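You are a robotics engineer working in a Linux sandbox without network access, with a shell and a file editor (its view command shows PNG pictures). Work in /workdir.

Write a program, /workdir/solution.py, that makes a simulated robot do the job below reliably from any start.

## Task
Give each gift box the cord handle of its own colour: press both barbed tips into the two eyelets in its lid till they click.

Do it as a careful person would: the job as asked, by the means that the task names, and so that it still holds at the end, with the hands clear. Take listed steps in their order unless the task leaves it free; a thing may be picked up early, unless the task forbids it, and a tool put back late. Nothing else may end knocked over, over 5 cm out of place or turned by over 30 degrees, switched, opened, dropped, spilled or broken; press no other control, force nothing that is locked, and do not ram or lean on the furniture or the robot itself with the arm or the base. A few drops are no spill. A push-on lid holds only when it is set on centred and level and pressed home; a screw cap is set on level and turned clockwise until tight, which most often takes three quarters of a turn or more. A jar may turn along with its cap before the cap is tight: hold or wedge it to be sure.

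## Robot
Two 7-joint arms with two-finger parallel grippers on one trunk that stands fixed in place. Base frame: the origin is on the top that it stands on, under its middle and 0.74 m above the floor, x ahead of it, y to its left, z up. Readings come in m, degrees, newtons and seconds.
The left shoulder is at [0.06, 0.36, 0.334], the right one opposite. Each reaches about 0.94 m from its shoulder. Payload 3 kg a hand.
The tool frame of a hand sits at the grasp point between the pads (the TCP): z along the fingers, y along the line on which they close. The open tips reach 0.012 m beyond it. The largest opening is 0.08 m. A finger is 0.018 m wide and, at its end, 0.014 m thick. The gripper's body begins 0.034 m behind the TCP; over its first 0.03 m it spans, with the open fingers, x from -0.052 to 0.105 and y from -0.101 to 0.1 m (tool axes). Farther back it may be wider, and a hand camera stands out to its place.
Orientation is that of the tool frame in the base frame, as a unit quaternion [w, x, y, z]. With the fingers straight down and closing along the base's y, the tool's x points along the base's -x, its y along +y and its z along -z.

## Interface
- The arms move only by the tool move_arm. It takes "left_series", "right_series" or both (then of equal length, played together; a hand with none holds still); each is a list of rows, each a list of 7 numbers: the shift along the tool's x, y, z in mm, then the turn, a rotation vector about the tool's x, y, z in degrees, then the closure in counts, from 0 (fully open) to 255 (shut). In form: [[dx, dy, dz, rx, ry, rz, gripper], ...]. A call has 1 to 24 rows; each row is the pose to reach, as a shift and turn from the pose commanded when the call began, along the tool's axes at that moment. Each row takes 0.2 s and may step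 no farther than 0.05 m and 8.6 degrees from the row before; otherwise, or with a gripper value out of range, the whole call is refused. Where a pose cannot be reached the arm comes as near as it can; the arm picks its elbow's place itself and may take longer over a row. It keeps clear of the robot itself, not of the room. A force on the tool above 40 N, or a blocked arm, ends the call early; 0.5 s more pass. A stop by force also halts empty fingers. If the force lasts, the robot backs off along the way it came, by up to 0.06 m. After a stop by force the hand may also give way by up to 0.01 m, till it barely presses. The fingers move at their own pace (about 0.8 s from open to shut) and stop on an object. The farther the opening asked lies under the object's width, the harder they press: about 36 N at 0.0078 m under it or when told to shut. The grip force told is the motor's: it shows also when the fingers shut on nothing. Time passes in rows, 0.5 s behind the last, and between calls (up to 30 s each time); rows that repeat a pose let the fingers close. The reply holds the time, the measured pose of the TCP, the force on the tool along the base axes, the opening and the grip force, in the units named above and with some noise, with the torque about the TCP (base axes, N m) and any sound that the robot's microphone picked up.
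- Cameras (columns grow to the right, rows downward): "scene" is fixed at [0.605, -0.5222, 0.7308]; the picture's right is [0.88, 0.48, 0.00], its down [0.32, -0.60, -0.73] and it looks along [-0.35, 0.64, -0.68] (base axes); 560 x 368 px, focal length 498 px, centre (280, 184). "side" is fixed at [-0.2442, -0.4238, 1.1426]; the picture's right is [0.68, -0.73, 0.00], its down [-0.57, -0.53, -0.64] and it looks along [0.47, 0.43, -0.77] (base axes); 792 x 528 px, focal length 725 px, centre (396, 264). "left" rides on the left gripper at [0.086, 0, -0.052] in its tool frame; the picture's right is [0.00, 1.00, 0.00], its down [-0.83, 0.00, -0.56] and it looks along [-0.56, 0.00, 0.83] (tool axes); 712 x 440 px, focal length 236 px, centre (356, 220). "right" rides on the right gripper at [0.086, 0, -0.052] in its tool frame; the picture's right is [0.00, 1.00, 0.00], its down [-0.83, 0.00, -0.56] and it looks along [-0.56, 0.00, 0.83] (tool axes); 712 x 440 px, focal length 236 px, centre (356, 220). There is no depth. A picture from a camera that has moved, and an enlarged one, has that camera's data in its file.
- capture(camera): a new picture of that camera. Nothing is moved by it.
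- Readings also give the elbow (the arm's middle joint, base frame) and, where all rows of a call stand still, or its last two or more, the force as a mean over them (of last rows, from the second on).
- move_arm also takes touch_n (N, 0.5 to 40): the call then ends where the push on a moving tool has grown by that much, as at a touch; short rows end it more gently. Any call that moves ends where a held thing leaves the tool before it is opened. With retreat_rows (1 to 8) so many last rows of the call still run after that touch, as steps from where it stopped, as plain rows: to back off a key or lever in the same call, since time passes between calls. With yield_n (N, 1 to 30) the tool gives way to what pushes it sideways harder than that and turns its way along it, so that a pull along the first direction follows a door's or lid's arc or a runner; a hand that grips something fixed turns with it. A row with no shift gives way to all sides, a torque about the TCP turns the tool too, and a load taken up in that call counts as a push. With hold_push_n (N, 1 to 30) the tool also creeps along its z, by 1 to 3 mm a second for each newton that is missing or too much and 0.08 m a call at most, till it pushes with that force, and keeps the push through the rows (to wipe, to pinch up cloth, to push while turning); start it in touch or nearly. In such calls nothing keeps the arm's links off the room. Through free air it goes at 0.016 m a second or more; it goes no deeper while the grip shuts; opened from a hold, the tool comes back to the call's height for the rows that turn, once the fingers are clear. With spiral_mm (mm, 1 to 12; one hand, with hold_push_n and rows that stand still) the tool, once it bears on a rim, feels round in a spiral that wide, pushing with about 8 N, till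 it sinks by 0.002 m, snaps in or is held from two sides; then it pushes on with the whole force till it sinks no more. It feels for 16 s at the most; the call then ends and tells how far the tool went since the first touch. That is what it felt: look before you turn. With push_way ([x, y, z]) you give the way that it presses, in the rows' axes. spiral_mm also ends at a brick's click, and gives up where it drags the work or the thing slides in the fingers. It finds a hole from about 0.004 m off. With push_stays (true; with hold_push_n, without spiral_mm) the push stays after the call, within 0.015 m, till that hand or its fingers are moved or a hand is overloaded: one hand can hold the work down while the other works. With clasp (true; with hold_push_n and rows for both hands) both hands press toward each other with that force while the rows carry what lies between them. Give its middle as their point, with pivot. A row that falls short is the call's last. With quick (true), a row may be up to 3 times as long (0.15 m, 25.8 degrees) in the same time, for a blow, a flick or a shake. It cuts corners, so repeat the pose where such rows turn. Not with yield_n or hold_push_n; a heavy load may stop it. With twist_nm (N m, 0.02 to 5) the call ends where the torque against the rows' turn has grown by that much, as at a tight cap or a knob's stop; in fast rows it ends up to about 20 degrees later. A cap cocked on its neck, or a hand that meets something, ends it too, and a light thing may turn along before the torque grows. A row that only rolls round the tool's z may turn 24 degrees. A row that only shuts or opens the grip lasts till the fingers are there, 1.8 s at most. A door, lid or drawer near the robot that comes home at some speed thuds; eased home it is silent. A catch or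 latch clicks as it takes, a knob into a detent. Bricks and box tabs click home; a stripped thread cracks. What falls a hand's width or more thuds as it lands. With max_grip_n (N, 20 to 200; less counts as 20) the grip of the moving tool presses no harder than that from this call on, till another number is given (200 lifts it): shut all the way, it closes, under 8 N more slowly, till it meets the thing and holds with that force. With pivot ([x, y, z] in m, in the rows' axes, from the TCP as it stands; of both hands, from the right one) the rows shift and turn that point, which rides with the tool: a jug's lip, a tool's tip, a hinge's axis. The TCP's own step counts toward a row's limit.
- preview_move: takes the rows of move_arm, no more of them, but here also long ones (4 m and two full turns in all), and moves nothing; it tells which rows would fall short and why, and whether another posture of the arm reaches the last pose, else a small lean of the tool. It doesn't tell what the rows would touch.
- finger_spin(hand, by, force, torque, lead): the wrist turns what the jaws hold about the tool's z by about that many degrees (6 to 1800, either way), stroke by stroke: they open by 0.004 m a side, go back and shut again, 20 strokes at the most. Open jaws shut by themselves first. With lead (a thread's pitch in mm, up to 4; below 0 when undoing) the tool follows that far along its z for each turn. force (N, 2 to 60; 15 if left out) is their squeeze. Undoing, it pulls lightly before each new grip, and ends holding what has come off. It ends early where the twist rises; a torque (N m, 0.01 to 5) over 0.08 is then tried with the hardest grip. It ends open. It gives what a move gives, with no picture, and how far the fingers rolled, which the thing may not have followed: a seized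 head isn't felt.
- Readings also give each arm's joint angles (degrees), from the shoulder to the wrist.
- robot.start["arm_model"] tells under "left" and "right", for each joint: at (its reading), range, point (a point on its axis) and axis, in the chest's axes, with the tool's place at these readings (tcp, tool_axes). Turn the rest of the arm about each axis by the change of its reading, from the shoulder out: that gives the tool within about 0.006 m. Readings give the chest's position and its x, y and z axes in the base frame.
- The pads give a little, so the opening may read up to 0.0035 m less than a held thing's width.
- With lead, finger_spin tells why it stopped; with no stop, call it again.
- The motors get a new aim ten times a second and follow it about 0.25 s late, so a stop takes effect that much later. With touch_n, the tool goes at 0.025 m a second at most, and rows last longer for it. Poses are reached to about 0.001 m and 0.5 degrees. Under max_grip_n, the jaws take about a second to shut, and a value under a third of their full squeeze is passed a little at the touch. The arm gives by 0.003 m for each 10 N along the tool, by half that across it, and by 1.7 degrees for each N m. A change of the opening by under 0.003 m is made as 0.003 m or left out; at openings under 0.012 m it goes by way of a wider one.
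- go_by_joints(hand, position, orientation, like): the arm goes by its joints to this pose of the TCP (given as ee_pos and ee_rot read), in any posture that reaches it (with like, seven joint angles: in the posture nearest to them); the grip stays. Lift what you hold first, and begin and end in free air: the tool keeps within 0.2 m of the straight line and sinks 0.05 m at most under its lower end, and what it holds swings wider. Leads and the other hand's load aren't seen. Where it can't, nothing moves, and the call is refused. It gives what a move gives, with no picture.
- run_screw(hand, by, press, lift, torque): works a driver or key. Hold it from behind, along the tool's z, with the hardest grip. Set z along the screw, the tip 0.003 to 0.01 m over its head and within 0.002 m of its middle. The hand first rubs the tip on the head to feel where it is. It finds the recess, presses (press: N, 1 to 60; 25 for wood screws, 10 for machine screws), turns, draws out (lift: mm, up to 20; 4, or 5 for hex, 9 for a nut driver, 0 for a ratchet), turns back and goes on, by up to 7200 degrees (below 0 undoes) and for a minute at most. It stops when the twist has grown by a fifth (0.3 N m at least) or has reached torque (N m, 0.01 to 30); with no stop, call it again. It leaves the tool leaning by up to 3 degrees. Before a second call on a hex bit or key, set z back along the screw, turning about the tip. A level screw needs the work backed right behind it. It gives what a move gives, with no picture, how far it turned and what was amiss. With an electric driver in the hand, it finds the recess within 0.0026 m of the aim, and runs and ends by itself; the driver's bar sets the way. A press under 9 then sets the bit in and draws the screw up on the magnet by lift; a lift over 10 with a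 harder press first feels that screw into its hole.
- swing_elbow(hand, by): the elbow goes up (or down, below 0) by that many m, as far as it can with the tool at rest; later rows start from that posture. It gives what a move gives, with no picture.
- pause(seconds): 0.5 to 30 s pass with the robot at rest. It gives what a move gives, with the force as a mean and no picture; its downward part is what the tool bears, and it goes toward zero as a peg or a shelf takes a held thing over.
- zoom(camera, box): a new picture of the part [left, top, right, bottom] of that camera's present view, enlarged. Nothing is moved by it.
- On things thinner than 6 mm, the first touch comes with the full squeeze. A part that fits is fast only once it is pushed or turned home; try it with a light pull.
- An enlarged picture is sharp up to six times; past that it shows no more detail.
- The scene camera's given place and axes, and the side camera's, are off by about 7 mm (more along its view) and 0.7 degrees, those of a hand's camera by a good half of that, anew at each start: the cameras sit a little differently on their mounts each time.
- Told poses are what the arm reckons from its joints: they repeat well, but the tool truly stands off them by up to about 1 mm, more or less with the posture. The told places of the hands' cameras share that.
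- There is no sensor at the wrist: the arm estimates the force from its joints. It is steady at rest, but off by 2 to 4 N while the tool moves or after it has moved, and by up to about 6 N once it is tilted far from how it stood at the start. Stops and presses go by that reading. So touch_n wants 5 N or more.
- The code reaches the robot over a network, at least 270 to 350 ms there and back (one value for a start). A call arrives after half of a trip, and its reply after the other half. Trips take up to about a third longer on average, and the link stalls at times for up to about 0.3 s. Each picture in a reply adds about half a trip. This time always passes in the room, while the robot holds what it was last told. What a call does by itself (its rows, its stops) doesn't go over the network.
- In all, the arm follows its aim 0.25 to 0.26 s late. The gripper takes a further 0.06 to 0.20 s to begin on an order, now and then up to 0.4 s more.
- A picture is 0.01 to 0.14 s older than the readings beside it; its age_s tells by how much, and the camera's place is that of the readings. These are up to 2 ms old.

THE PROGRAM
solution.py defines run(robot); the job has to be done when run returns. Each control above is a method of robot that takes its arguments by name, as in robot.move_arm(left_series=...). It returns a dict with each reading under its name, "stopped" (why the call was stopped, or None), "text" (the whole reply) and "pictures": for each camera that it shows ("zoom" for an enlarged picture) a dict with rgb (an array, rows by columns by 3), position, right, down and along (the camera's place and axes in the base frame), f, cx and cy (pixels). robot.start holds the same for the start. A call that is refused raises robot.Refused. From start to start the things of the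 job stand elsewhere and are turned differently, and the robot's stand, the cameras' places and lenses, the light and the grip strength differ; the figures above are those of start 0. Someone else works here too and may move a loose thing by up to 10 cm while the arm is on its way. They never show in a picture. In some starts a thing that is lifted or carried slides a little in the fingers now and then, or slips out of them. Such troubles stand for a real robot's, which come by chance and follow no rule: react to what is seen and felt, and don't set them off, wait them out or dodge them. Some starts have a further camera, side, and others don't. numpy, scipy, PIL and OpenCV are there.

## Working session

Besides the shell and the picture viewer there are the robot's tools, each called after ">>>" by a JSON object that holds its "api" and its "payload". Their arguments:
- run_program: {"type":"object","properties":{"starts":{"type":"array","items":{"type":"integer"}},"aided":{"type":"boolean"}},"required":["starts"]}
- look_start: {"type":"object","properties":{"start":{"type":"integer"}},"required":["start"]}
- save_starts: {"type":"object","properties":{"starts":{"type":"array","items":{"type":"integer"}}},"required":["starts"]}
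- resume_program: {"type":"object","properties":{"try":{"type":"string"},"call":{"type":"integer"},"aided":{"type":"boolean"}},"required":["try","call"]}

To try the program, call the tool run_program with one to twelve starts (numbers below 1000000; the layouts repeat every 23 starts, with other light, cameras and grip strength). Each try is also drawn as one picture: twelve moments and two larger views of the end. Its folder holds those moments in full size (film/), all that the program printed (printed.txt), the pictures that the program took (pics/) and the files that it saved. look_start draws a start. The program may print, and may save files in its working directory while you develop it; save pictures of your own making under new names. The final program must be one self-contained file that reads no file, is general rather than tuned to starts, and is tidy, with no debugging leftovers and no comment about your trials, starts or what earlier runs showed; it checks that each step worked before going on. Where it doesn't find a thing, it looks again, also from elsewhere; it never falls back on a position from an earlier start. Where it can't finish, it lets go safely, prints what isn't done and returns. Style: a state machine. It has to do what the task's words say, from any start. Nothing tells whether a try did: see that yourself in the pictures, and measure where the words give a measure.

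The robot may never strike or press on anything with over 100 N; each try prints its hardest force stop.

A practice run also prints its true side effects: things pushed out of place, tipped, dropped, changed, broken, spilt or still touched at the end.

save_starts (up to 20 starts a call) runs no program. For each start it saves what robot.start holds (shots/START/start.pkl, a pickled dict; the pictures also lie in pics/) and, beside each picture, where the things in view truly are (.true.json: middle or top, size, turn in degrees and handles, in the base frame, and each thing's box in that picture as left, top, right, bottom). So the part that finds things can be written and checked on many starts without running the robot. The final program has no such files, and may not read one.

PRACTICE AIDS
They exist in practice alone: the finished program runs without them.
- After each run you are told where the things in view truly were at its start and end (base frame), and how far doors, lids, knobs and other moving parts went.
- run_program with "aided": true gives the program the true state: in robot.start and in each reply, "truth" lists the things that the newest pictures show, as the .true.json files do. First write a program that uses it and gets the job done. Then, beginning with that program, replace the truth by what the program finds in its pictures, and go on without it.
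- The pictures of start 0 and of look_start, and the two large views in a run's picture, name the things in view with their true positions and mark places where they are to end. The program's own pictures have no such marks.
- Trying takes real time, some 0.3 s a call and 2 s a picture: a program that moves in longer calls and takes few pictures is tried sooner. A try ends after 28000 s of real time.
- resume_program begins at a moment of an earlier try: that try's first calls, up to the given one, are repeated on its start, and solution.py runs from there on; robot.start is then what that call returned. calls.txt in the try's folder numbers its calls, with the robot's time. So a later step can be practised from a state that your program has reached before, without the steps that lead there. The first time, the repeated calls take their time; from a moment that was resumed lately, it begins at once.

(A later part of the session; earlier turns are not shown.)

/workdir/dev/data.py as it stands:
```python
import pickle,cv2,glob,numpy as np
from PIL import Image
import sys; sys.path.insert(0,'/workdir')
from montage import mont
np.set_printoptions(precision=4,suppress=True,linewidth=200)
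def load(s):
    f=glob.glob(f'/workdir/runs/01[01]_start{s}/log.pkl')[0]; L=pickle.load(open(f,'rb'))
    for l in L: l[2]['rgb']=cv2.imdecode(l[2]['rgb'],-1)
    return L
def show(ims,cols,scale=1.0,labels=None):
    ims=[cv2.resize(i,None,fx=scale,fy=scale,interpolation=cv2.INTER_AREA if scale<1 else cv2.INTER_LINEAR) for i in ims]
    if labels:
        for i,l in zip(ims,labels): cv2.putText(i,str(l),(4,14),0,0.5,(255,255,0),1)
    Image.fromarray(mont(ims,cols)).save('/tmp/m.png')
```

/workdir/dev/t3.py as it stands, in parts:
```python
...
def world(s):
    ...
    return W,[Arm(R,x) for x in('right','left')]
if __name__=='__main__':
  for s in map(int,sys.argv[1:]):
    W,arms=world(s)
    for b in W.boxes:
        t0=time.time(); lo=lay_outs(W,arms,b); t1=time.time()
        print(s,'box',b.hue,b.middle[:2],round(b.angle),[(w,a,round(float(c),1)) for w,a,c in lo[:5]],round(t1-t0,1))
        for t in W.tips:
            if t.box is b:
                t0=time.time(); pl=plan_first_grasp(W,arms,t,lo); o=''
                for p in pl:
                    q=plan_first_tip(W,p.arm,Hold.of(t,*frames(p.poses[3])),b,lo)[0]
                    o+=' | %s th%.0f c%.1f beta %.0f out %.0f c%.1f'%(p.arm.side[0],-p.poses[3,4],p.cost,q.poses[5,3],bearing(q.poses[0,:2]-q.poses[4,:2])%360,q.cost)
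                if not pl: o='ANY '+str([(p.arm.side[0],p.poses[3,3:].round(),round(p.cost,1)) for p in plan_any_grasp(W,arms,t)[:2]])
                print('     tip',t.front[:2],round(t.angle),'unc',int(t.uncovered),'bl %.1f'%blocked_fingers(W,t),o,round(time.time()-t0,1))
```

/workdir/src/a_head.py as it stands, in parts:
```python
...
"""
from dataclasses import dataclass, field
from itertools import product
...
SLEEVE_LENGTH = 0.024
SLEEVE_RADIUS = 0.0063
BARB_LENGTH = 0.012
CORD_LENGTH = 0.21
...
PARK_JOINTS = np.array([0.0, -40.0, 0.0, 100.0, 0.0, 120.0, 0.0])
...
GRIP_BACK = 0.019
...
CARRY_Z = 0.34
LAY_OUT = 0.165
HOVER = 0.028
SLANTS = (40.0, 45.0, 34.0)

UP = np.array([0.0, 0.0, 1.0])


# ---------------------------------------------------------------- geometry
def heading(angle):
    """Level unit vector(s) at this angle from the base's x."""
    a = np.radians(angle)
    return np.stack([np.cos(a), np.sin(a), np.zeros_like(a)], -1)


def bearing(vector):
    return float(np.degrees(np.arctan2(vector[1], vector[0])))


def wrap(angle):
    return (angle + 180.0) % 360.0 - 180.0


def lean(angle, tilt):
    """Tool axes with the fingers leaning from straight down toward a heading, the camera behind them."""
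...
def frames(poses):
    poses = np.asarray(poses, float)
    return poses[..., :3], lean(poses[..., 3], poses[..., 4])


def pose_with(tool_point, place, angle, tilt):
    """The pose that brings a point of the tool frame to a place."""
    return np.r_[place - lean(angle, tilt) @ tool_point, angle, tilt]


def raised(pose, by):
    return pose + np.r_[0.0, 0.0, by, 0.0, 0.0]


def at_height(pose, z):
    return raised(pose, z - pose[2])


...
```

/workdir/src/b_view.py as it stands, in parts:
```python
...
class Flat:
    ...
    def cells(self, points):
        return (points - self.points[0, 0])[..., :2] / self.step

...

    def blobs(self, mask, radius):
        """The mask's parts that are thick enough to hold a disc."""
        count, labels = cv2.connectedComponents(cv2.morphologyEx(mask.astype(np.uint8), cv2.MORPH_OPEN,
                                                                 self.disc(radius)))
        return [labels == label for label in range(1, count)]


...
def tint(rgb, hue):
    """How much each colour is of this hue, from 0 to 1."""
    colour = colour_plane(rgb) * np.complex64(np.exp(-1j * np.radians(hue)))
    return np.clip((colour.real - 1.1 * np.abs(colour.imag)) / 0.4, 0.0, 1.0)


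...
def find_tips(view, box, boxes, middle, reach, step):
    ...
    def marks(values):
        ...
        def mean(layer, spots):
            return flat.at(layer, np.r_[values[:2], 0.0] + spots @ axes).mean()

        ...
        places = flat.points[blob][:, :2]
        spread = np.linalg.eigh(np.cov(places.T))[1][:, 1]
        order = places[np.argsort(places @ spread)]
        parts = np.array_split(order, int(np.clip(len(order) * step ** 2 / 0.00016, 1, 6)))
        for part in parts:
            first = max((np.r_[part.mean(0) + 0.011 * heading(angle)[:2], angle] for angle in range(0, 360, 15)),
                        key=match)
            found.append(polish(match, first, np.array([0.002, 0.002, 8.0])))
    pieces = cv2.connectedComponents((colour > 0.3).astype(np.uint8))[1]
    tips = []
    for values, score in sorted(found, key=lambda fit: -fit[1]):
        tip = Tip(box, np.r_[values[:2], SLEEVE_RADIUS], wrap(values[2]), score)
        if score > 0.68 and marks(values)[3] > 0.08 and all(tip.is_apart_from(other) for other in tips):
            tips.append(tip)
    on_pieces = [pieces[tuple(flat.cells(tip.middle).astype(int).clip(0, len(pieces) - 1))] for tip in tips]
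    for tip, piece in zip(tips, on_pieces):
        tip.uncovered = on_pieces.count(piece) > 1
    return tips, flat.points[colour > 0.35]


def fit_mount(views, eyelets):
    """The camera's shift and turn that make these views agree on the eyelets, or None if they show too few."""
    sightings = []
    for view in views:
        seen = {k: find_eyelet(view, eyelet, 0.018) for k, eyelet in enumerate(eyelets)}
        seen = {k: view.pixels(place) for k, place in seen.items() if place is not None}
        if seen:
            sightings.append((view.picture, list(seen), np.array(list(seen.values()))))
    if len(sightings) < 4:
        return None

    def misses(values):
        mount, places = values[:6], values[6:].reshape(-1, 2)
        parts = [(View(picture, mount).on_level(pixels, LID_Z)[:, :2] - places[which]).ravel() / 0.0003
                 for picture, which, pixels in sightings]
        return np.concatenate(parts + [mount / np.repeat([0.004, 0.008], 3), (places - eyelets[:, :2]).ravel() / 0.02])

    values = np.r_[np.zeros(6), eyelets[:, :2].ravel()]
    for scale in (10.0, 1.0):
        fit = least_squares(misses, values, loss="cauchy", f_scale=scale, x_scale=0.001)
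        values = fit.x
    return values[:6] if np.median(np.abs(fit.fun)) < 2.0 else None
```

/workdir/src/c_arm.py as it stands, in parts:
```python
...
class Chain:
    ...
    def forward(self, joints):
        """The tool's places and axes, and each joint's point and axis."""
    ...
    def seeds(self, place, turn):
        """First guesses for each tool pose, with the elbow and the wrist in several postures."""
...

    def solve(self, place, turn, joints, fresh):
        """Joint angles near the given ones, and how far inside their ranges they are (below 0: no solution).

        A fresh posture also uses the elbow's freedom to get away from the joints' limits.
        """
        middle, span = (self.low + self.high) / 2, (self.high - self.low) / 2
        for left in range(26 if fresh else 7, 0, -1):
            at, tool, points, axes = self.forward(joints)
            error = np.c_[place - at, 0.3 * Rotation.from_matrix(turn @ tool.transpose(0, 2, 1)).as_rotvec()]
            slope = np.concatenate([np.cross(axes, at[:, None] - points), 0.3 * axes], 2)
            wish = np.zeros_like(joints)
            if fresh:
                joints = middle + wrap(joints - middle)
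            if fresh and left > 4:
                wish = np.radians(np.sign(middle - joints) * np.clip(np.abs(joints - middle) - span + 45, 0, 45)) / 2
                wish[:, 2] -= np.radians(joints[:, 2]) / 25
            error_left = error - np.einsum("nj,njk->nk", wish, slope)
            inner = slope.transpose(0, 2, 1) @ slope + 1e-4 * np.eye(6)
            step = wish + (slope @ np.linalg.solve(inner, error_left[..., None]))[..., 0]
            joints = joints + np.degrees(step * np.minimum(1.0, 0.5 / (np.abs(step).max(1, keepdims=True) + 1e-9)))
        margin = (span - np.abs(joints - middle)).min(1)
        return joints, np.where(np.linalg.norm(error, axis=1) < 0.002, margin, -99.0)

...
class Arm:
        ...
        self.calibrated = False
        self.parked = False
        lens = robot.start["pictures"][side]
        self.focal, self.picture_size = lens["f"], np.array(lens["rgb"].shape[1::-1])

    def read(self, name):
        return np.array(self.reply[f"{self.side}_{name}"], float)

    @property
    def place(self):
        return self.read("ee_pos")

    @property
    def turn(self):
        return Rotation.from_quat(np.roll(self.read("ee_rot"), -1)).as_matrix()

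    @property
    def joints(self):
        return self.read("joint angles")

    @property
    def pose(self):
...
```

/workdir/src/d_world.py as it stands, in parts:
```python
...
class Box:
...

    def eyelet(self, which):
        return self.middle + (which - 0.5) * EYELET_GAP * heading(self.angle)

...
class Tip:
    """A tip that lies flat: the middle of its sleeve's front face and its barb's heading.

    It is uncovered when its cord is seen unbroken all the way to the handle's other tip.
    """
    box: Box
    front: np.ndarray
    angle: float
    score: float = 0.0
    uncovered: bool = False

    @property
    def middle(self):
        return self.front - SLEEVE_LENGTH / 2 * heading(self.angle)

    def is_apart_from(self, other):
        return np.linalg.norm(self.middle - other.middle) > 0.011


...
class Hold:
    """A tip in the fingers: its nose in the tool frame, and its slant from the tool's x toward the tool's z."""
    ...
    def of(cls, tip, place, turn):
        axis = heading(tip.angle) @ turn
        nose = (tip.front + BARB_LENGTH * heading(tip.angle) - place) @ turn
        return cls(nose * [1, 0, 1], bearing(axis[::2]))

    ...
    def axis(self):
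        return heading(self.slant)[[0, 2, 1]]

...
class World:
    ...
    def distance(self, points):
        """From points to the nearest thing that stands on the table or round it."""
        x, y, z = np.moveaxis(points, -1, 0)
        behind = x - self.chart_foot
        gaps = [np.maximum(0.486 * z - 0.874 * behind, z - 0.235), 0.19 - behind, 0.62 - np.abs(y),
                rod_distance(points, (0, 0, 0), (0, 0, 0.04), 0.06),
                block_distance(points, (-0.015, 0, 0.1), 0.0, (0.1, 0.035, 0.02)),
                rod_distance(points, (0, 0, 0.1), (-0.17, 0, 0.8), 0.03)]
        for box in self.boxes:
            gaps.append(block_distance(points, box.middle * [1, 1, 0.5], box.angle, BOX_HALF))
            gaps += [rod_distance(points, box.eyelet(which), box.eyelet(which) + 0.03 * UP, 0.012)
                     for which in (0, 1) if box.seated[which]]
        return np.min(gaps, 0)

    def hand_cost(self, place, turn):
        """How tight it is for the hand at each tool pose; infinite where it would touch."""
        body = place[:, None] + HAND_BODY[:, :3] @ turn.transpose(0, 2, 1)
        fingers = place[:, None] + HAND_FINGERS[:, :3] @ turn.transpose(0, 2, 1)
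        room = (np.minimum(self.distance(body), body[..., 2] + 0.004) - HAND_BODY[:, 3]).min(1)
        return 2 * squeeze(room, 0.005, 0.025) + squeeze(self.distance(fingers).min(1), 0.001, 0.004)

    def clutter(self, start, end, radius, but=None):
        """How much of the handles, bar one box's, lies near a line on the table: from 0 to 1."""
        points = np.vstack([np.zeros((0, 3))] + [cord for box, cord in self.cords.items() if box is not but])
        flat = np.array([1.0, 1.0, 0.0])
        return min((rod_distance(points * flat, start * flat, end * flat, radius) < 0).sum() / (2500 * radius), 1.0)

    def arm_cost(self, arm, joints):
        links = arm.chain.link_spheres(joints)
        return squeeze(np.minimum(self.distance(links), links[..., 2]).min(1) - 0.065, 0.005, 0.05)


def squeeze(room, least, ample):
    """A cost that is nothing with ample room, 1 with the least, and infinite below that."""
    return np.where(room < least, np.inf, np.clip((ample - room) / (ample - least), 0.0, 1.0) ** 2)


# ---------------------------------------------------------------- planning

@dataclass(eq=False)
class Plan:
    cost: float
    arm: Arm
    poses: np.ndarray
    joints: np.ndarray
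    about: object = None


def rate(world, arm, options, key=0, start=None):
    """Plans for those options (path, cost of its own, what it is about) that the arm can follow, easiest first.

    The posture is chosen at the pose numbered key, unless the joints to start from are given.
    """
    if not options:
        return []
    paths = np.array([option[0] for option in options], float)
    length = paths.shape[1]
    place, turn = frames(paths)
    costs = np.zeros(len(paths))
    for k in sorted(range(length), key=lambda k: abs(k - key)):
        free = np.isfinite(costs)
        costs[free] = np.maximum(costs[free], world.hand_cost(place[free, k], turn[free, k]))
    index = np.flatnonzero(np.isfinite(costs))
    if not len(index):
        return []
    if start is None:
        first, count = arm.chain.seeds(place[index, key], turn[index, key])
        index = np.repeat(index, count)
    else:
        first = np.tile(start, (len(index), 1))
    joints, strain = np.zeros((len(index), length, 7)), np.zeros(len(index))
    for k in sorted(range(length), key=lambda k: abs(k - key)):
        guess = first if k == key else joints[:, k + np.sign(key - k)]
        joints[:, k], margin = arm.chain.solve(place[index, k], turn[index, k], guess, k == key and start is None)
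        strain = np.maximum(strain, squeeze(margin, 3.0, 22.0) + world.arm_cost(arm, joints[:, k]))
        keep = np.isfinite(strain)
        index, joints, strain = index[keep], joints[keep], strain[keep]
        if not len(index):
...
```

View /tmp/m.png

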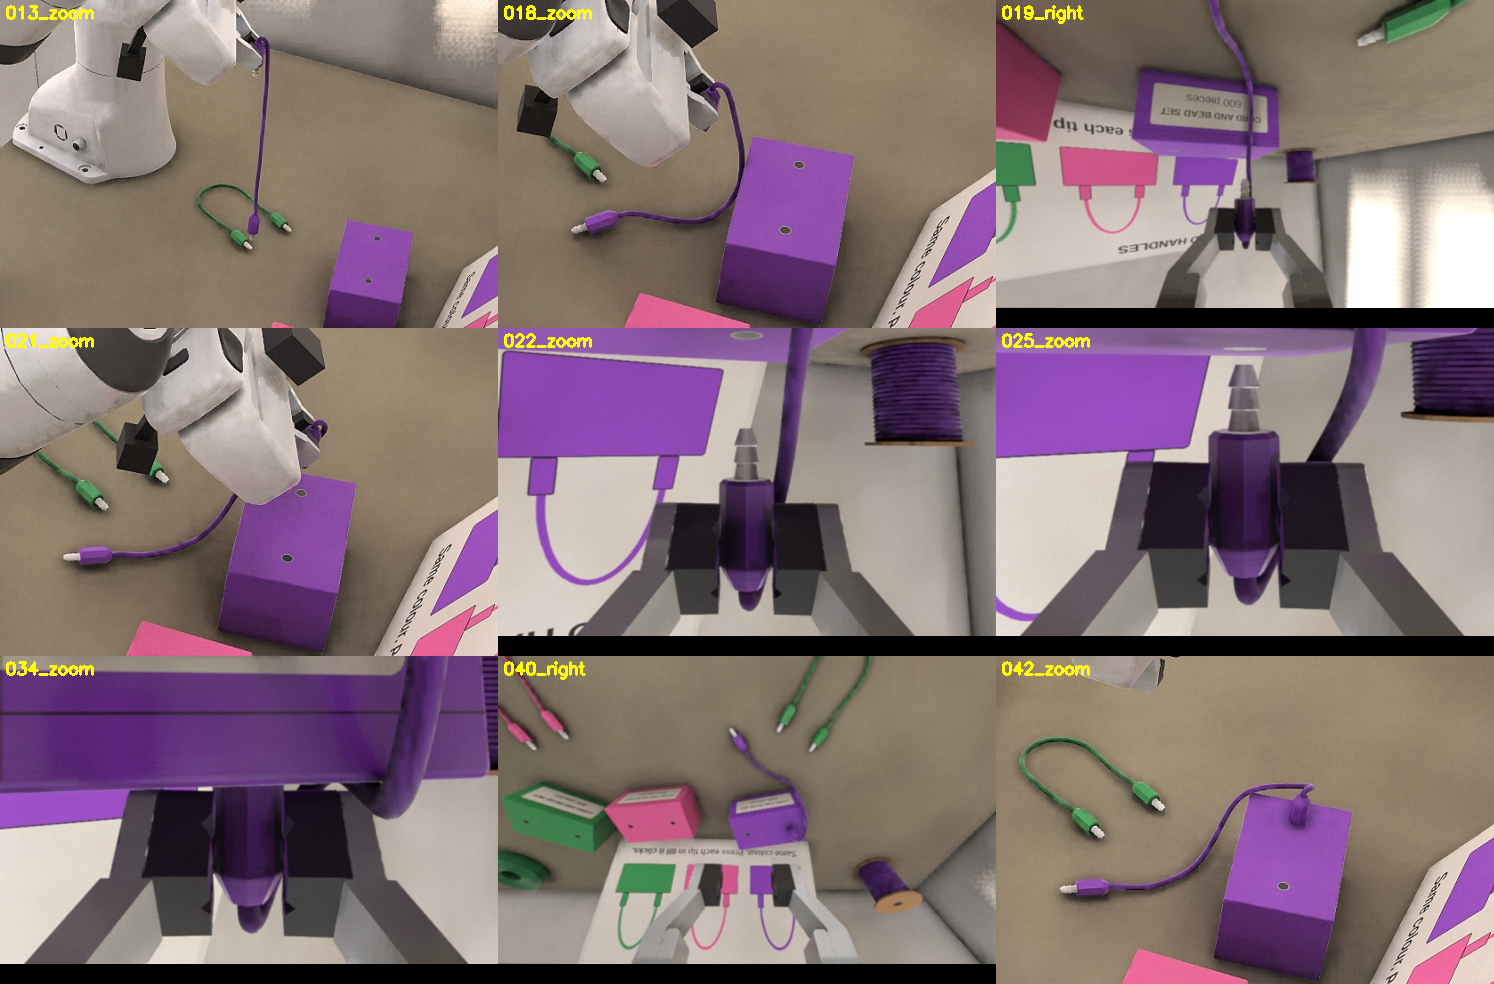

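```bash
cd /workdir && cp -r src /tmp/src_old && python - <<'EOF'
p='src/c_arm.py'; s=open(p).read()
s=s.replace('''    def solve(self, place, turn, joints, fresh):
        """Joint angles near the given ones, and how far inside their ranges they are (below 0: no solution).

        A fresh posture also uses the elbow's freedom to get away from the joints' limits.
        """''','''    def solve(self, place, turn, joints, fresh=False, lever=0.3):
        """Joint angles near the given ones, and how far inside their ranges they are (below 0: no solution).

        A fresh posture also uses the elbow's freedom to get away from the joints' limits.
        The lever weighs the tool's turn against its place.
        """''')
s=s.replace("0.3 * Rotation.from_matrix(turn @ tool","lever * Rotation.from_matrix(turn @ tool").replace("points), 0.3 * axes], 2)","points), lever * axes], 2)")
open(p,'w').write(s)

p='src/b_view.py'; s=open(p).read()
old=s[s.index("    pieces = cv2.connectedComponents((colour > 0.3)"):s.index("def fit_mount")]
new='''    tips = []
    for values, score in sorted(found, key=lambda fit: -fit[1]):
        tip = Tip(box, np.r_[values[:2], SLEEVE_RADIUS], wrap(values[2]), score)
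        if score > 0.68 and marks(values)[3] > 0.08 and all(tip.is_apart_from(other) for other in tips):
            tips.append(tip)
    if len(tips) > 1:
        any_colour = np.max([tint(flat.rgb, other.hue) for other in boxes], 0)
        ends = tips[0].middle, tips[1].middle
        tips[0].covered = tips[1].covered = flat.joins(any_colour > 0.15, *ends) and not flat.joins(colour > 0.15, *ends)
    return tips, flat.points[colour > 0.35]


'''
s=s.replace(old,new)
s=s.replace('''    def blobs(self, mask, radius):''','''    def joins(self, mask, one, other):
        """Whether two points lie on the same piece of a mask."""
        pieces = cv2.connectedComponents(mask.astype(np.uint8))[1]
        rows, columns = self.cells(np.array([one, other])).astype(int).clip(0, len(pieces) - 1).T
        return len(set(pieces[rows, columns])) == 1

    def blobs(self, mask, radius):''')
open(p,'w').write(s)

p='src/d_world.py'; s=open(p).read()
s=s.replace('''    It is uncovered when its cord is seen unbroken all the way to the handle's other tip.
''','''    It is covered when another handle lies across its cord.
''').replace("uncovered: bool","covered: bool")
s=s.replace("box.eyelet(which) + 0.03 * UP, 0.012)","box.eyelet(which) + 0.02 * UP, 0.007)")
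s=s.replace('''    def eyelet(self, which):''','''    @property
    def anchor(self):
        """Where the cord leaves the tip that is in, or None."""
        return self.eyelet(self.seated.index(True)) + SLEEVE_LENGTH * UP if any(self.seated) else None

    def eyelet(self, which):''')
head=s[:s.index("# ---------------------------------------------------------------- planning")]
plan='''# ---------------------------------------------------------------- planning

@dataclass(eq=False)
class Plan:
    """Poses for a hand to follow, with the arm's posture at each."""
    cost: float
    arm: Arm
    poses: np.ndarray
    joints: np.ndarray
    about: object = None


def easiest(plans):
    return sorted((plan for plan in plans if np.isfinite(plan.cost)), key=lambda plan: plan.cost)


def rate(world, arm, options, key=0):
    """Plans for those options (path, cost of its own, what it is about) that the arm can follow, easiest first.

    The postures are chosen at the pose numbered key.
    """
    if not options:
        return []
    paths = np.array([option[0] for option in options], float)
    order = sorted(range(paths.shape[1]), key=lambda k: abs(k - key))
    place, turn = frames(paths)
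    tight = np.zeros(len(paths))
    for k in order:
        free = np.isfinite(tight)
        tight[free] = np.maximum(tight[free], world.hand_cost(place[free, k], turn[free, k]))
    index = np.flatnonzero(np.isfinite(tight))
    if not len(index):
        return []
    first, count = arm.chain.seeds(place[index, key], turn[index, key])
    index = np.repeat(index, count)
    joints, strain = np.zeros((len(index), len(order), 7)), np.zeros(len(index))
    for k in order:
        guess = first if k == key else joints[:, k + np.sign(key - k)]
        joints[:, k], margin = arm.chain.solve(place[index, k], turn[index, k], guess, fresh=k == key)
        strain = np.maximum(strain, squeeze(margin, 3.0, 22.0) + world.arm_cost(arm, joints[:, k]))
        keep = np.isfinite(strain)
        index, joints, strain = index[keep], joints[keep], strain[keep]
        if not len(index):
            return []
    total = tight[index] + strain + (joints[:, key, 2] / 150.0) ** 2
    best = {(index[i], *np.round(joints[i, key, 4:] / 90.0)): i for i in np.argsort(-total)}
    return easiest(Plan(total[i] + options[n][1], arm, paths[n], joints[i], options[n][2])
                   for (n, *_), i in best.items())


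def routes(world, arm, start, goal, anchor=None):
    """(cost, postures to go through) for the ways from one posture to another, easiest first.

    With an anchor the hand holds a cord that is fast there, so it stays near it and turns little.
    """
    ends, turns = arm.chain.forward(np.array([start, goal]))[:2]
    ways = [[goal]]
    if anchor is None:
        ways += [[(start + goal) / 2 + [swing, -lift, 0, -lift / 2, 0, 0, 0], goal]
                 for lift, swing in product((15, 30), (0, -25, 25))] + [[PARK_JOINTS, goal]]
    for count in (1, 2, 3):
        share = np.arange(1, count + 1)[:, None] / (count + 1)
        places = ends[0] + (ends[1] - ends[0]) * share + 0.02 * UP
        joints, margin = arm.chain.solve(places, turns[0], start + (goal - start) * share, lever=0.0)
        if margin.min() > 2.0:
            ways.append([*joints, goal])

    def cost(way):
        stops = [start, *way]
        joints = np.vstack([np.linspace(a, b, 24 // len(way) + 2)[1:] for a, b in zip(stops, stops[1:])])
        place, turn = arm.chain.forward(joints)[:2]
        tight = world.hand_cost(place, turn) + world.arm_cost(arm, joints)
        total = tight.max() + 30 * max(ends[:, 2].min() - 0.02 - place[:, 2].min(), 0.0) + 0.1 * len(way)
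        if anchor is not None:
            swing = Rotation.from_matrix(turn[:-1].transpose(0, 2, 1) @ turn[1:]).magnitude().sum()
            total += squeeze(CORD_LENGTH - np.linalg.norm(place - anchor, axis=1).max(), 0.025, 0.05)
            total += (np.degrees(swing) / 180.0) ** 4
        return float(total)

    return sorted((way for way in zip(map(cost, ways), ways) if np.isfinite(way[0])), key=lambda way: way[0])


def effort(start, goal):
    return float((((goal - start) / 250.0) ** 2).sum())


def reached_from(world, start, plans, anchor=None, count=6):
    """The easiest of the plans when the way to them from a posture is counted in."""
    plans = easiest(replace(plan, cost=plan.cost + effort(start, plan.joints[0])) for plan in plans)[:count]
    for plan in plans:
        ways = routes(world, plan.arm, start, plan.joints[0], anchor)
        plan.cost += ways[0][0] if ways else np.inf
    return easiest(plans)


def grasp_pose(tip, angle, tilt):
    """The pose that has the sleeve between the pads and the fingers' lowest edge just off the table."""
    slope = np.radians(abs(tilt))
    place = tip.front - GRIP_BACK * heading(tip.angle)
    return np.r_[place[:2], 0.001 + 0.012 * np.cos(slope) + 0.009 * np.sin(slope), angle, tilt]


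def way_down(grasp, box):
    """Straight down to a grasp, from as high as the tip can be lifted again."""
    return [at_height(grasp, 0.14 if any(box.seated) else CARRY_Z), raised(grasp, 0.11), raised(grasp, 0.035), grasp]


def way_in(hold, eyelet, angle):
    """From over the eyelet to the seat, and away along the fingers."""
    seat = hold.upright(eyelet - BARB_LENGTH * UP, angle)
    away = seat - np.r_[0.06 * lean(*seat[3:])[:, 2], 0.0, 0.0]
    return [hold.upright(eyelet + HOVER * UP, angle), seat, raised(away, 0.025)]


def blocked_fingers(world, tip):
    """How much lies where the open fingers come down beside a tip."""
    place, side = tip.front - GRIP_BACK * heading(tip.angle), heading(tip.angle + 90.0)
    return sum(world.clutter(place + sign * 0.019 * side, place + sign * 0.024 * side, 0.008) for sign in (-1, 1))


def usual_hold(slant):
    """How a tip sits in fingers that took it leaning toward its barb."""
    tip = Tip(None, SLEEVE_RADIUS * UP, 0.0)
    return Hold.of(tip, *frames(grasp_pose(tip, 180.0, -slant)))


def plan_takes(world, arm, tips, slant):
    """Plans for taking any of these tips with the fingers leaning toward the barb."""
    cost = ((slant - SLANTS[0]) / 15.0) ** 2
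    return rate(world, arm, [(way_down(grasp_pose(tip, tip.angle + 180.0, -slant), tip.box), cost, tip)
                             for tip in tips], key=3)


def plan_any_take(world, arm, tip):
    """Plans for taking a tip in whatever way there is room for, to lay it down better."""
    options = [(way_down(grasp_pose(tip, tip.angle + turn, tilt), tip.box), (tilt / 60.0) ** 2, tip)
               for turn, tilt in product((0.0, 180.0), (-42, -28, -14, 0, 14, 24))]
    return rate(world, arm, options, key=3)


def plan_last_eyelet(world, arm, hold, box):
    """Plans for pressing a held tip into the eyelet that is left."""
    which, = box.empty
    eyelet = box.eyelet(which)
    to_first = bearing(box.middle - eyelet)
    options = [([hold.upright(eyelet + 0.08 * UP, angle)] + way_in(hold, eyelet, angle),
                float(abs(wrap(angle + 180.0 - to_first)) < 25.0), which) for angle in PRESS_HEADINGS]
    return rate(world, arm, options, key=2)


def plan_first_eyelet(world, arm, hold, box, ways_out):
    """Plans for letting the hanging tip down on the table and going on from there to an eyelet."""
    options = []
    for (which, out, cost), angle in product(ways_out, PRESS_HEADINGS):
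        last = way_in(hold, box.eyelet(which), angle)
        hover = last[0]
        path = [np.r_[hover[:2] + far * heading(out)[:2], z, angle, hover[4] - upright]
                for far, z, upright in LAY_OUT_PATH]
        options.append((path + last, cost, which))
    return rate(world, arm, options, key=len(LAY_OUT_PATH) + 1)


def tethered_costs(world, arms, tips):
    """For places where the second tip of a box might lie: how hard it would be to take it and press it in."""
    costs = dict.fromkeys(tips, np.inf)
    for arm in arms:
        presses = plan_last_eyelet(world, arm, usual_hold(SLANTS[0]), tips[0].box)
        for take, press in product(plan_takes(world, arm, tips, SLANTS[0]), presses):
            twist = (wrap(press.poses[0, 3] - take.poses[0, 3]) / 130.0) ** 4
            cost = take.cost + press.cost + effort(take.joints[0], press.joints[0]) + twist
            costs[take.about] = min(costs[take.about], cost)
    return costs


def lay_outs(world, arms, box):
    """For a box without tips: (eyelet, heading from it, cost) for each good way to lay out the second tip."""
    found = []
    for which in (0, 1):
        eyelet = box.eyelet(which)
        tips = [Tip(box, (eyelet + LAY_OUT * heading(out)) * LEVEL + SLEEVE_RADIUS * UP, out)
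                for out in range(60, 301, 15)]
        box.seated[which] = True
        costs = np.minimum(list(tethered_costs(world, arms, tips).values()), 8.0)
        box.seated[which] = False
        for tip, cost in zip(tips, np.convolve(np.r_[8.0, costs, 8.0], (0.2, 0.6, 0.2), "valid")):
            along = heading(tip.angle)
            mess = world.clutter(tip.front - 0.05 * along, tip.front + 0.02 * along, 0.04, but=box)
            if world.distance(tip.middle) > 0.04:
                found.append((which, tip.angle, 0.6 * cost + 1.5 * mess))
    return sorted(found, key=lambda way: way[2])[:8]


def plan_handle(world, arms, box, tips):
    """Plans for taking one of these tips so that the same hand can press it in, with that counted in."""
    ways_out = None if any(box.seated) else lay_outs(world, arms, box)
    plans = []
    for arm, slant in product(arms, SLANTS):
        takes = plan_takes(world, arm, tips, slant)
        if takes and any(box.seated):
            presses = plan_last_eyelet(world, arm, usual_hold(slant), box)
            for take in takes[:2]:
                onward = reached_from(world, take.joints[0], presses, box.anchor, 4)
                plans += [replace(take, cost=take.cost + press.cost) for press in onward[:1]]
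        elif takes:
            for press in plan_first_eyelet(world, arm, usual_hold(slant), box, ways_out)[:1]:
                plans += [replace(take, cost=take.cost + press.cost) for take in takes]
    return easiest(plans)


def plan_lay_down(world, arms, arm, hold, box):
    """Plans for laying the held tip where it can be taken and pressed in."""
    if any(box.seated):
        spots = [(box.anchor + far * heading(out), out + turn) for far, out, turn in
                 [*product((LAY_OUT,), range(75, 286, 15), (-60, -30, 0, 30, 60)),
                  *product((0.11,), range(90, 271, 30), (135, 180, 225))]]
    else:
        spots = [(np.array([x, y, 0.0]), angle) for x, y, angle in
                 product((0.17, 0.23, 0.29), np.arange(-0.3, 0.31, 0.075), range(0, 360, 45))]
    tips = [Tip(box, place * LEVEL + SLEEVE_RADIUS * UP, angle) for place, angle in spots]
    if any(box.seated):
        costs = tethered_costs(world, arms, tips)
    else:
        each = [{take.about: take.cost for take in plan_takes(world, other, tips, SLANTS[0])[::-1]} for other in arms]
        costs = {tip: np.mean([one.get(tip, 4.0) for one in each]) for tip in tips}
    backward = hold.axis[0] < 0
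    tilt = np.clip(-wrap(hold.slant - 180.0 * backward), -46.0, 24.0)
    options = []
    for tip in tips:
        along = heading(tip.angle)
        end = pose_with(hold.nose, tip.front + BARB_LENGTH * along, tip.angle + 180.0 * (not backward), tilt)
        end[2] = max(end[2], grasp_pose(tip, 0.0, tilt)[2]) + 0.001
        mess = world.clutter(tip.front - 0.05 * along, tip.front, 0.04, but=box)
        if np.isfinite(costs[tip]):
            options.append(([at_height(end, 0.12), raised(end, 0.035), end], costs[tip] + 2.0 * mess, tip))
    return rate(world, arm, sorted(options, key=lambda option: option[1])[:60], key=2)
'''
open(p,'w').write(head+plan)
p='src/a_head.py'; s=open(p).read()
s=s.replace("import dataclass, field","import dataclass, field, replace")
s=s.replace('''SLANTS = (40.0, 45.0, 34.0)
''','''SLANTS = (42.0, 47.0, 35.0)
PRESS_HEADINGS = np.arange(-120.0, 121.0, 10.0)
# How far out from the eyelet, how high and how much more upright the hand is while the second tip lands.
LAY_OUT_PATH = ((0.175, 0.32, 35), (0.175, 0.245, 30), (0.12, 0.17, 15), (0.06, 0.125, 5))
''').replace('''UP = np.array([0.0, 0.0, 1.0])
''','''UP = np.array([0.0, 0.0, 1.0])
LEVEL = np.array([1.0, 1.0, 0.0])
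''')
open(p,'w').write(s)
p='src/d_world.py'; s=open(p).read()
s=s.replace('''        flat = np.array([1.0, 1.0, 0.0])
''','').replace("points * flat, start * flat, end * flat","points * LEVEL, start * LEVEL, end * LEVEL")
open(p,'w').write(s)

s=open('dev/t3.py').read()
s=s[:s.index("if __name__")]+'''if __name__=='__main__':
  for s in map(int,sys.argv[1:]):
    W,arms=world(s)
    for b in W.boxes:
        t0=time.time(); lo=lay_outs(W,arms,b); t1=time.time()
        tips=[t for t in W.tips if t.box is b]; pl=plan_handle(W,arms,b,tips)
        print(s,'box',b.hue,b.middle[:2],round(b.angle),[(w,a,round(float(c),1)) for w,a,c in lo[:4]],round(t1-t0,1),round(time.time()-t1,1))
        for t in tips:
            o=''
            for a in arms:
              for p in [p for p in pl if p.about is t and p.arm is a][:1]:
                q=plan_first_eyelet(W,p.arm,Hold.of(t,*frames(p.poses[3])),b,lo)[0]
                o+=' | %s th%.0f c%.1f beta %.0f out %.0f c%.1f'%(p.arm.side[0],-p.poses[3,4],p.cost,q.poses[5,3],bearing(q.poses[0,:2]-q.poses[4,:2])%360,q.cost)
            if not o: o='ANY '+str([(p.arm.side[0],p.poses[3,3:].round(),round(float(p.cost),1)) for a in arms for p in plan_any_take(W,a,t)[:1]])
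            print('     tip',t.front[:2],round(t.angle),'cov',int(t.covered),'bl %.1f'%blocked_fingers(W,t),o)
'''
open('dev/t3.py','w').write(s)
EOF
export OMP_NUM_THREADS=1; (python dev/t3.py 0 1 2 3 4 5 > /tmp/o1 2>&1 &  python dev/t3.py 6 7 8 9 10 11 > /tmp/o2 2>&1; wait); cat /tmp/o1 /tmp/o2
```

```text
0 box -81.5 [0.45 0.24] 101 [(1, 120, 1.0), (1, 135, 1.1), (1, 105, 1.9), (1, 180, 2.7)] 0.3 2.6
     tip [0.3  0.05] 8 cov 0 bl 0.0  | r th42 c1.3 beta 50 out 120 c1.1 | l th42 c2.0 beta -70 out 120 c1.7
     tip [ 0.31 -0.01] 8 cov 0 bl 0.0  | r th42 c1.4 beta 50 out 120 c1.1 | l th42 c1.9 beta -70 out 120 c1.7
0 box -23.5 [0.44 0.04] 96 [(1, 165, 2.2), (1, 180, 3.0), (0, 180, 3.5), (0, 195, 3.5)] 0.3 2.0
     tip [ 0.32 -0.13] 14 cov 0 bl 0.0  | l th42 c4.4 beta -60 out 195 c4.2
     tip [ 0.3  -0.07] 14 cov 0 bl 0.0  | r th35 c4.1 beta -60 out 165 c3.3 | l th42 c4.4 beta -60 out 195 c4.2
0 box 132.5 [ 0.45 -0.13] 63 [(0, 225, 1.1), (0, 240, 1.1), (0, 210, 1.2), (0, 195, 1.4)] 0.3 1.6
     tip [0.32 0.3 ] -29 cov 0 bl 0.0  | r th42 c2.1 beta 90 out 240 c1.9
     tip [0.29 0.25] -28 cov 0 bl 0.0  | r th42 c2.1 beta 90 out 240 c1.9
1 box -79.5 [0.42 0.1 ] 118 [(1, 135, 1.3), (1, 120, 1.3), (1, 150, 1.4), (1, 105, 1.4)] 0.2 2.8
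     tip [ 0.33 -0.02] -18 cov 1 bl 0.0  | r th42 c1.7 beta 50 out 135 c1.5 | l th42 c1.9 beta -120 out 105 c1.6
     tip [ 0.31 -0.08] -15 cov 1 bl 0.0  | r th42 c1.9 beta 50 out 135 c1.5 | l th42 c1.8 beta -120 out 105 c1.6
1 box -22.5 [ 0.41 -0.06] 101 [(0, 195, 1.6), (0, 210, 2.3), (1, 180, 2.9), (1, 195, 3.5)] 0.3 1.3
     tip [ 0.25 -0.13] 33 cov 0 bl 0.0  | l th42 c2.4 beta 70 out 195 c2.2
     tip [ 0.28 -0.19] 32 cov 0 bl 0.0  | l th42 c2.4 beta 70 out 195 c2.2
1 box 130.5 [ 0.45 -0.28] 76 [(0, 225, 1.0), (0, 240, 1.1), (0, 180, 1.1), (0, 210, 1.1)] 0.3 1.0
     tip [ 0.25 -0.01] 25 cov 0 bl 0.5  | r th35 c2.5 beta 70 out 225 c1.8 | l th35 c1.7 beta -50 out 225 c1.3
     tip [0.22 0.04] 31 cov 0 bl 1.0 ANY [('r', array([211.,   0.]), 0.0), ('l', array([211., -14.]), 0.2)]
2 box -82.5 [0.47 0.21] 85 [(1, 165, 1.2), (1, 135, 1.3), (1, 150, 1.3), (1, 120, 1.9)] 0.3 2.2
     tip [0.29 0.01] 14 cov 0 bl 0.0  | r th42 c1.5 beta 30 out 165 c1.3 | l th42 c2.8 beta -60 out 120 c2.6
     tip [ 0.31 -0.05] 16 cov 0 bl 0.0  | r th42 c2.0 beta 30 out 165 c1.3 | l th42 c2.8 beta -60 out 120 c2.6
2 box -25.5 [0.43 0.05] 72 [(0, 165, 1.6), (0, 180, 2.9), (0, 150, 3.5), (0, 195, 3.7)] 0.3 2.2
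     tip [ 0.34 -0.16] -6 cov 0 bl 0.0  | r th35 c4.4 beta -70 out 165 c3.3 | l th35 c2.6 beta 60 out 165 c2.4
     tip [ 0.34 -0.1 ] -7 cov 0 bl 0.0  | r th42 c2.7 beta 70 out 165 c2.2 | l th35 c2.6 beta 60 out 165 c2.4
2 box 134.5 [ 0.44 -0.13] 74 [(0, 240, 1.1), (0, 225, 1.2), (0, 210, 1.4), (0, 255, 1.9)] 0.3 2.3
     tip [0.29 0.13] 5 cov 0 bl 0.0  | r th42 c2.1 beta 100 out 240 c1.9 | l th42 c2.9 beta -60 out 240 c1.3
     tip [0.29 0.19] 6 cov 0 bl 0.0  | r th42 c2.1 beta 100 out 240 c1.9
3 box -81.5 [0.44 0.23] 70 [(1, 150, 1.3), (1, 135, 1.4), (0, 165, 1.5), (0, 150, 1.8)] 0.3 2.1
     tip [0.27 0.09] 20 cov 0 bl 0.0  | r th42 c2.0 beta 0 out 150 c1.4 | l th35 c3.6 beta -60 out 120 c3.0
     tip [0.29 0.03] 19 cov 0 bl 0.0  | r th42 c1.6 beta 0 out 150 c1.4 | l th42 c3.2 beta -60 out 120 c3.0
3 box -24.5 [0.42 0.04] 60 [(0, 195, 1.8), (0, 210, 2.2), (0, 165, 3.2), (0, 150, 3.2)] 0.2 2.8
     tip [ 0.29 -0.11] -17 cov 0 bl 0.0  | r th42 c2.7 beta -70 out 195 c2.0 | l th42 c2.1 beta -70 out 195 c1.9
     tip [ 0.27 -0.16] -16 cov 0 bl 0.0  | l th42 c2.1 beta -70 out 195 c1.9
3 box 132.5 [ 0.43 -0.2 ] 86 [(0, 240, 1.2), (0, 180, 1.3), (0, 225, 1.4), (0, 195, 1.4)] 0.3 1.5
     tip [0.27 0.19] -8 cov 0 bl 0.0  | r th35 c2.4 beta 80 out 240 c2.1
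     tip [0.26 0.13] -9 cov 0 bl 0.0  | r th35 c2.4 beta 80 out 240 c2.1
4 box -85.5 [0.42 0.09] 85 [(1, 135, 1.7), (1, 165, 1.7), (1, 150, 1.8), (0, 165, 2.0)] 0.3 2.3
     tip [ 0.35 -0.04] 7 cov 0 bl 0.0  | r th42 c2.4 beta 40 out 135 c2.1 | l th47 c4.6 beta -80 out 120 c3.7
     tip [ 0.36 -0.1 ] 7 cov 0 bl 0.0  | r th42 c2.9 beta 40 out 135 c2.1 | l th47 c4.6 beta -80 out 120 c3.7
4 box -27.5 [ 0.43 -0.08] 88 [(0, 180, 3.8), (0, 165, 3.8), (1, 180, 4.3), (0, 210, 4.8)] 0.2 1.1
     tip [ 0.29 -0.15] 17 cov 0 bl 0.0  | l th42 c4.2 beta -40 out 180 c4.0
     tip [ 0.31 -0.21] 17 cov 0 bl 0.0  | l th42 c4.2 beta -40 out 180 c4.0
4 box 135.5 [ 0.43 -0.23] 104 [(0, 195, 1.2), (0, 210, 1.3), (0, 225, 1.4), (0, 240, 2.1)] 0.3 0.9
     tip [ 0.25 -0.02] -4 cov 0 bl 0.0  | r th35 c3.9 beta 60 out 240 c3.1 | l th35 c2.7 beta 30 out 195 c2.0
     tip [0.26 0.04] -6 cov 0 bl 0.0  | r th35 c3.4 beta 60 out 240 c3.1 | l th35 c2.5 beta 30 out 195 c2.0
5 box -82.5 [0.32 0.12] 93 [(1, 120, 1.5), (1, 135, 1.7), (1, 150, 1.8), (1, 105, 2.2)] 0.3 0.7
     tip [ 0.24 -0.05] 27 cov 0 bl 0.0 ANY [('r', array([ 27., -14.]), 0.9), ('l', array([207., -28.]), 0.3)]
     tip [0.22 0.  ] 27 cov 0 bl 0.0 ANY [('r', array([ 27., -14.]), 0.1), ('l', array([207., -14.]), 0.1)]
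5 box -24.5 [ 0.35 -0.05] 74 [(0, 165, 3.7), (0, 180, 3.8), (0, 195, 4.4), (0, 210, 4.8)] 0.2 0.5
     tip [ 0.11 -0.17] 0 cov 0 bl 0.0  | l th35 c7.9 beta 50 out 165 c6.2
     tip [ 0.11 -0.11] 0 cov 0 bl 0.0 ANY [('r', array([  0., -42.]), 2.2), ('l', array([  0., -42.]), 1.5)]
5 box 133.5 [ 0.34 -0.21] 96 [(1, 180, 1.6), (0, 195, 1.7), (0, 210, 1.9), (0, 225, 2.1)] 0.3 1.1
     tip [0.17 0.19] 39 cov 0 bl 0.0 ANY [('r', array([219.,   0.]), 0.0)]
     tip [0.21 0.14] 41 cov 0 bl 0.0 ANY [('r', array([221., -28.]), 0.2), ('l', array([221., -28.]), 1.1)]
6 box -77.5 [0.45 0.1 ] 112 [(1, 120, 1.0), (1, 135, 1.1), (1, 150, 1.3), (1, 165, 1.5)] 0.3 2.7
     tip [ 0.32 -0.15] -24 cov 1 bl 0.0  | r th42 c1.9 beta 60 out 120 c1.2 | l th42 c2.2 beta -80 out 120 c2.0
     tip [ 0.35 -0.09] -24 cov 1 bl 0.0  | r th42 c1.4 beta 60 out 120 c1.2 | l th42 c2.2 beta -80 out 120 c2.0
6 box -19.5 [ 0.44 -0.09] 109 [(1, 165, 3.4), (1, 195, 3.6), (1, 180, 3.7), (1, 210, 4.2)] 0.2 1.2
     tip [ 0.22 -0.13] -3 cov 0 bl 0.0  | l th35 c4.7 beta -70 out 165 c3.8
     tip [ 0.21 -0.19] -4 cov 0 bl 0.0  | l th42 c3.8 beta -70 out 165 c3.6
6 box 129.5 [ 0.41 -0.28] 87 [(0, 240, 1.1), (0, 180, 1.2), (0, 255, 1.3), (0, 225, 1.3)] 0.3 2.6
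     tip [0.32 0.03] -11 cov 0 bl 0.0  | r th42 c1.6 beta 120 out 240 c1.4 | l th42 c1.6 beta -40 out 180 c1.3
     tip [0.34 0.08] -13 cov 0 bl 0.0  | r th42 c1.6 beta 120 out 240 c1.4 | l th42 c2.2 beta -40 out 180 c1.3
7 box -83.5 [0.42 0.17] 81 [(1, 165, 1.4), (1, 120, 1.5), (1, 150, 1.5), (1, 135, 1.6)] 0.3 2.4
     tip [0.37 0.03] 30 cov 0 bl 0.0  | r th42 c1.9 beta 30 out 165 c1.7 | l th42 c2.7 beta -80 out 120 c2.5
     tip [0.35 0.08] 27 cov 0 bl 0.0  | r th42 c1.9 beta 30 out 165 c1.7 | l th42 c2.7 beta -80 out 120 c2.5
7 box -23.5 [0.46 0.01] 86 [(0, 180, 3.5), (0, 165, 3.6), (0, 195, 4.1), (0, 210, 4.8)] 0.2 1.4
     tip [ 0.31 -0.13] 28 cov 0 bl 0.0  | r th47 c7.4 beta 50 out 180 c5.5 | l th47 c4.7 beta -40 out 180 c3.7
     tip [ 0.34 -0.19] 26 cov 0 bl 0.0  | l th47 c4.7 beta -40 out 180 c3.7
7 box 132.5 [ 0.43 -0.17] 69 [(0, 240, 1.0), (0, 225, 1.0), (0, 210, 1.2), (0, 255, 1.8)] 0.3 1.7
     tip [0.2  0.08] -13 cov 0 bl 0.0 ANY [('r', array([167.,   0.]), 0.0), ('l', array([-13., -28.]), 0.4)]
     tip [0.22 0.14] -13 cov 0 bl 0.0  | r th35 c2.0 beta 90 out 240 c1.8
8 box -79.5 [0.35 0.25] 84 [(1, 165, 1.6), (1, 150, 1.7), (1, 135, 1.7), (0, 180, 2.0)] 0.3 0.3
     tip [ 0.21 -0.02] 10 cov 1 bl 0.0 ANY [('r', array([190., -14.]), 0.5), ('l', array([190., -14.]), 0.1)]
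     tip [0.2  0.04] 12 cov 1 bl 0.0 ANY [('r', array([192., -14.]), 0.1), ('l', array([ 12., -28.]), 0.4)]
8 box -22.5 [0.34 0.09] 90 [(1, 180, 3.8), (1, 165, 3.9), (0, 180, 4.3), (0, 165, 4.4)] 0.2 0.2
     tip [0.16 0.  ] 31 cov 0 bl 1.6 ANY [('r', array([211.,  24.]), 0.3), ('l', array([211.,  24.]), 0.4)]
     tip [ 0.17 -0.06] 21 cov 0 bl 1.0 ANY [('r', array([ 21., -28.]), 0.3), ('l', array([ 21., -14.]), 0.1)]
8 box 130.5 [ 0.33 -0.05] 93 [(0, 240, 1.9), (0, 195, 2.0), (0, 210, 2.1), (0, 225, 2.1)] 0.3 2.3
     tip [0.25 0.16] 11 cov 0 bl 0.0  | r th35 c3.9 beta -60 out 180 c3.6
     tip [0.26 0.11] 10 cov 0 bl 0.0  | r th35 c3.9 beta -60 out 180 c3.6 | l th42 c3.0 beta 70 out 240 c2.1
9 box -85.5 [0.45 0.17] 64 [(0, 165, 1.2), (1, 150, 1.4), (1, 135, 1.5), (0, 150, 1.9)] 0.3 2.1
     tip [ 0.38 -0.04] 18 cov 0 bl 0.0  | r th42 c1.7 beta 50 out 165 c1.4 | l th42 c3.3 beta -60 out 120 c3.1
     tip [ 0.4 -0.1] 19 cov 0 bl 0.0 ANY []
9 box -27.5 [ 0.45 -0.  ] 87 [(0, 165, 2.3), (0, 180, 2.9), (0, 195, 3.7), (0, 150, 4.1)] 0.2 1.0
     tip [ 0.25 -0.12] 22 cov 0 bl 0.0  | l th47 c3.4 beta -40 out 165 c2.5
     tip [ 0.28 -0.17] 26 cov 0 bl 0.0  | l th47 c3.4 beta -40 out 165 c2.5
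9 box 135.5 [ 0.42 -0.23] 110 [(1, 195, 1.2), (0, 210, 1.3), (0, 225, 1.5), (0, 240, 1.5)] 0.3 1.5
     tip [0.2  0.05] -33 cov 0 bl 0.0 ANY [('r', array([147.,   0.]), 0.0), ('l', array([-33., -28.]), 0.2)]
     tip [0.23 0.1 ] -30 cov 0 bl 0.0  | r th35 c2.3 beta 80 out 240 c2.1
10 box -76.5 [0.45 0.18] 62 [(0, 165, 1.2), (0, 180, 1.3), (1, 150, 1.4), (1, 135, 1.5)] 0.3 2.2
     tip [ 0.34 -0.04] -12 cov 0 bl 0.0  | r th42 c1.6 beta 60 out 165 c1.4 | l th42 c3.0 beta 120 out 180 c2.8
     tip [ 0.33 -0.1 ] -15 cov 0 bl 0.0  | r th42 c1.9 beta 60 out 165 c1.4 | l th42 c3.0 beta 120 out 180 c2.8
10 box -20.5 [ 0.43 -0.04] 67 [(0, 165, 2.9), (0, 180, 3.0), (0, 195, 3.0), (0, 210, 3.2)] 0.3 1.5
     tip [ 0.26 -0.15] 19 cov 0 bl 0.0  | l th42 c3.4 beta 80 out 165 c3.2
     tip [ 0.24 -0.1 ] 18 cov 0 bl 0.0  | l th35 c3.6 beta 80 out 165 c3.3
10 box 130.5 [ 0.47 -0.19] 86 [(0, 225, 1.2), (0, 180, 1.2), (0, 195, 1.3), (0, 210, 1.3)] 0.3 2.5
     tip [0.29 0.11] 38 cov 0 bl 0.0  | r th42 c2.7 beta 60 out 240 c2.5 | l th42 c1.6 beta -30 out 225 c1.3
     tip [0.33 0.06] 38 cov 0 bl 0.0  | r th42 c2.8 beta 60 out 240 c2.5 | l th42 c1.6 beta -30 out 225 c1.3
11 box -73.5 [0.45 0.22] 63 [(0, 165, 1.1), (1, 150, 1.3), (1, 135, 1.4), (0, 150, 1.8)] 0.3 2.5
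     tip [0.33 0.  ] -13 cov 0 bl 0.0  | r th42 c1.4 beta 60 out 165 c1.2 | l th42 c3.0 beta -60 out 120 c2.8
     tip [0.34 0.06] -12 cov 0 bl 0.0  | r th42 c1.4 beta 60 out 165 c1.2 | l th35 c3.3 beta -60 out 120 c2.9
11 box -18.5 [0.46 0.03] 86 [(0, 180, 3.5), (0, 165, 3.6), (0, 195, 4.3), (1, 180, 4.3)] 0.2 1.9
     tip [ 0.3  -0.07] 0 cov 0 bl 0.0  | r th47 c5.7 beta 40 out 180 c4.5 | l th47 c4.7 beta -40 out 180 c3.8
     tip [ 0.29 -0.13] -3 cov 0 bl 0.0  | l th47 c4.7 beta -40 out 180 c3.8
11 box 126.5 [ 0.45 -0.12] 100 [(0, 195, 1.4), (0, 240, 1.5), (0, 210, 1.5), (0, 225, 1.6)] 0.3 1.4
     tip [0.27 0.18] -10 cov 0 bl 0.0  | r th42 c2.7 beta 70 out 240 c2.5
     tip [0.25 0.12] -11 cov 0 bl 0.0  | r th42 c2.7 beta 70 out 240 c2.5
```

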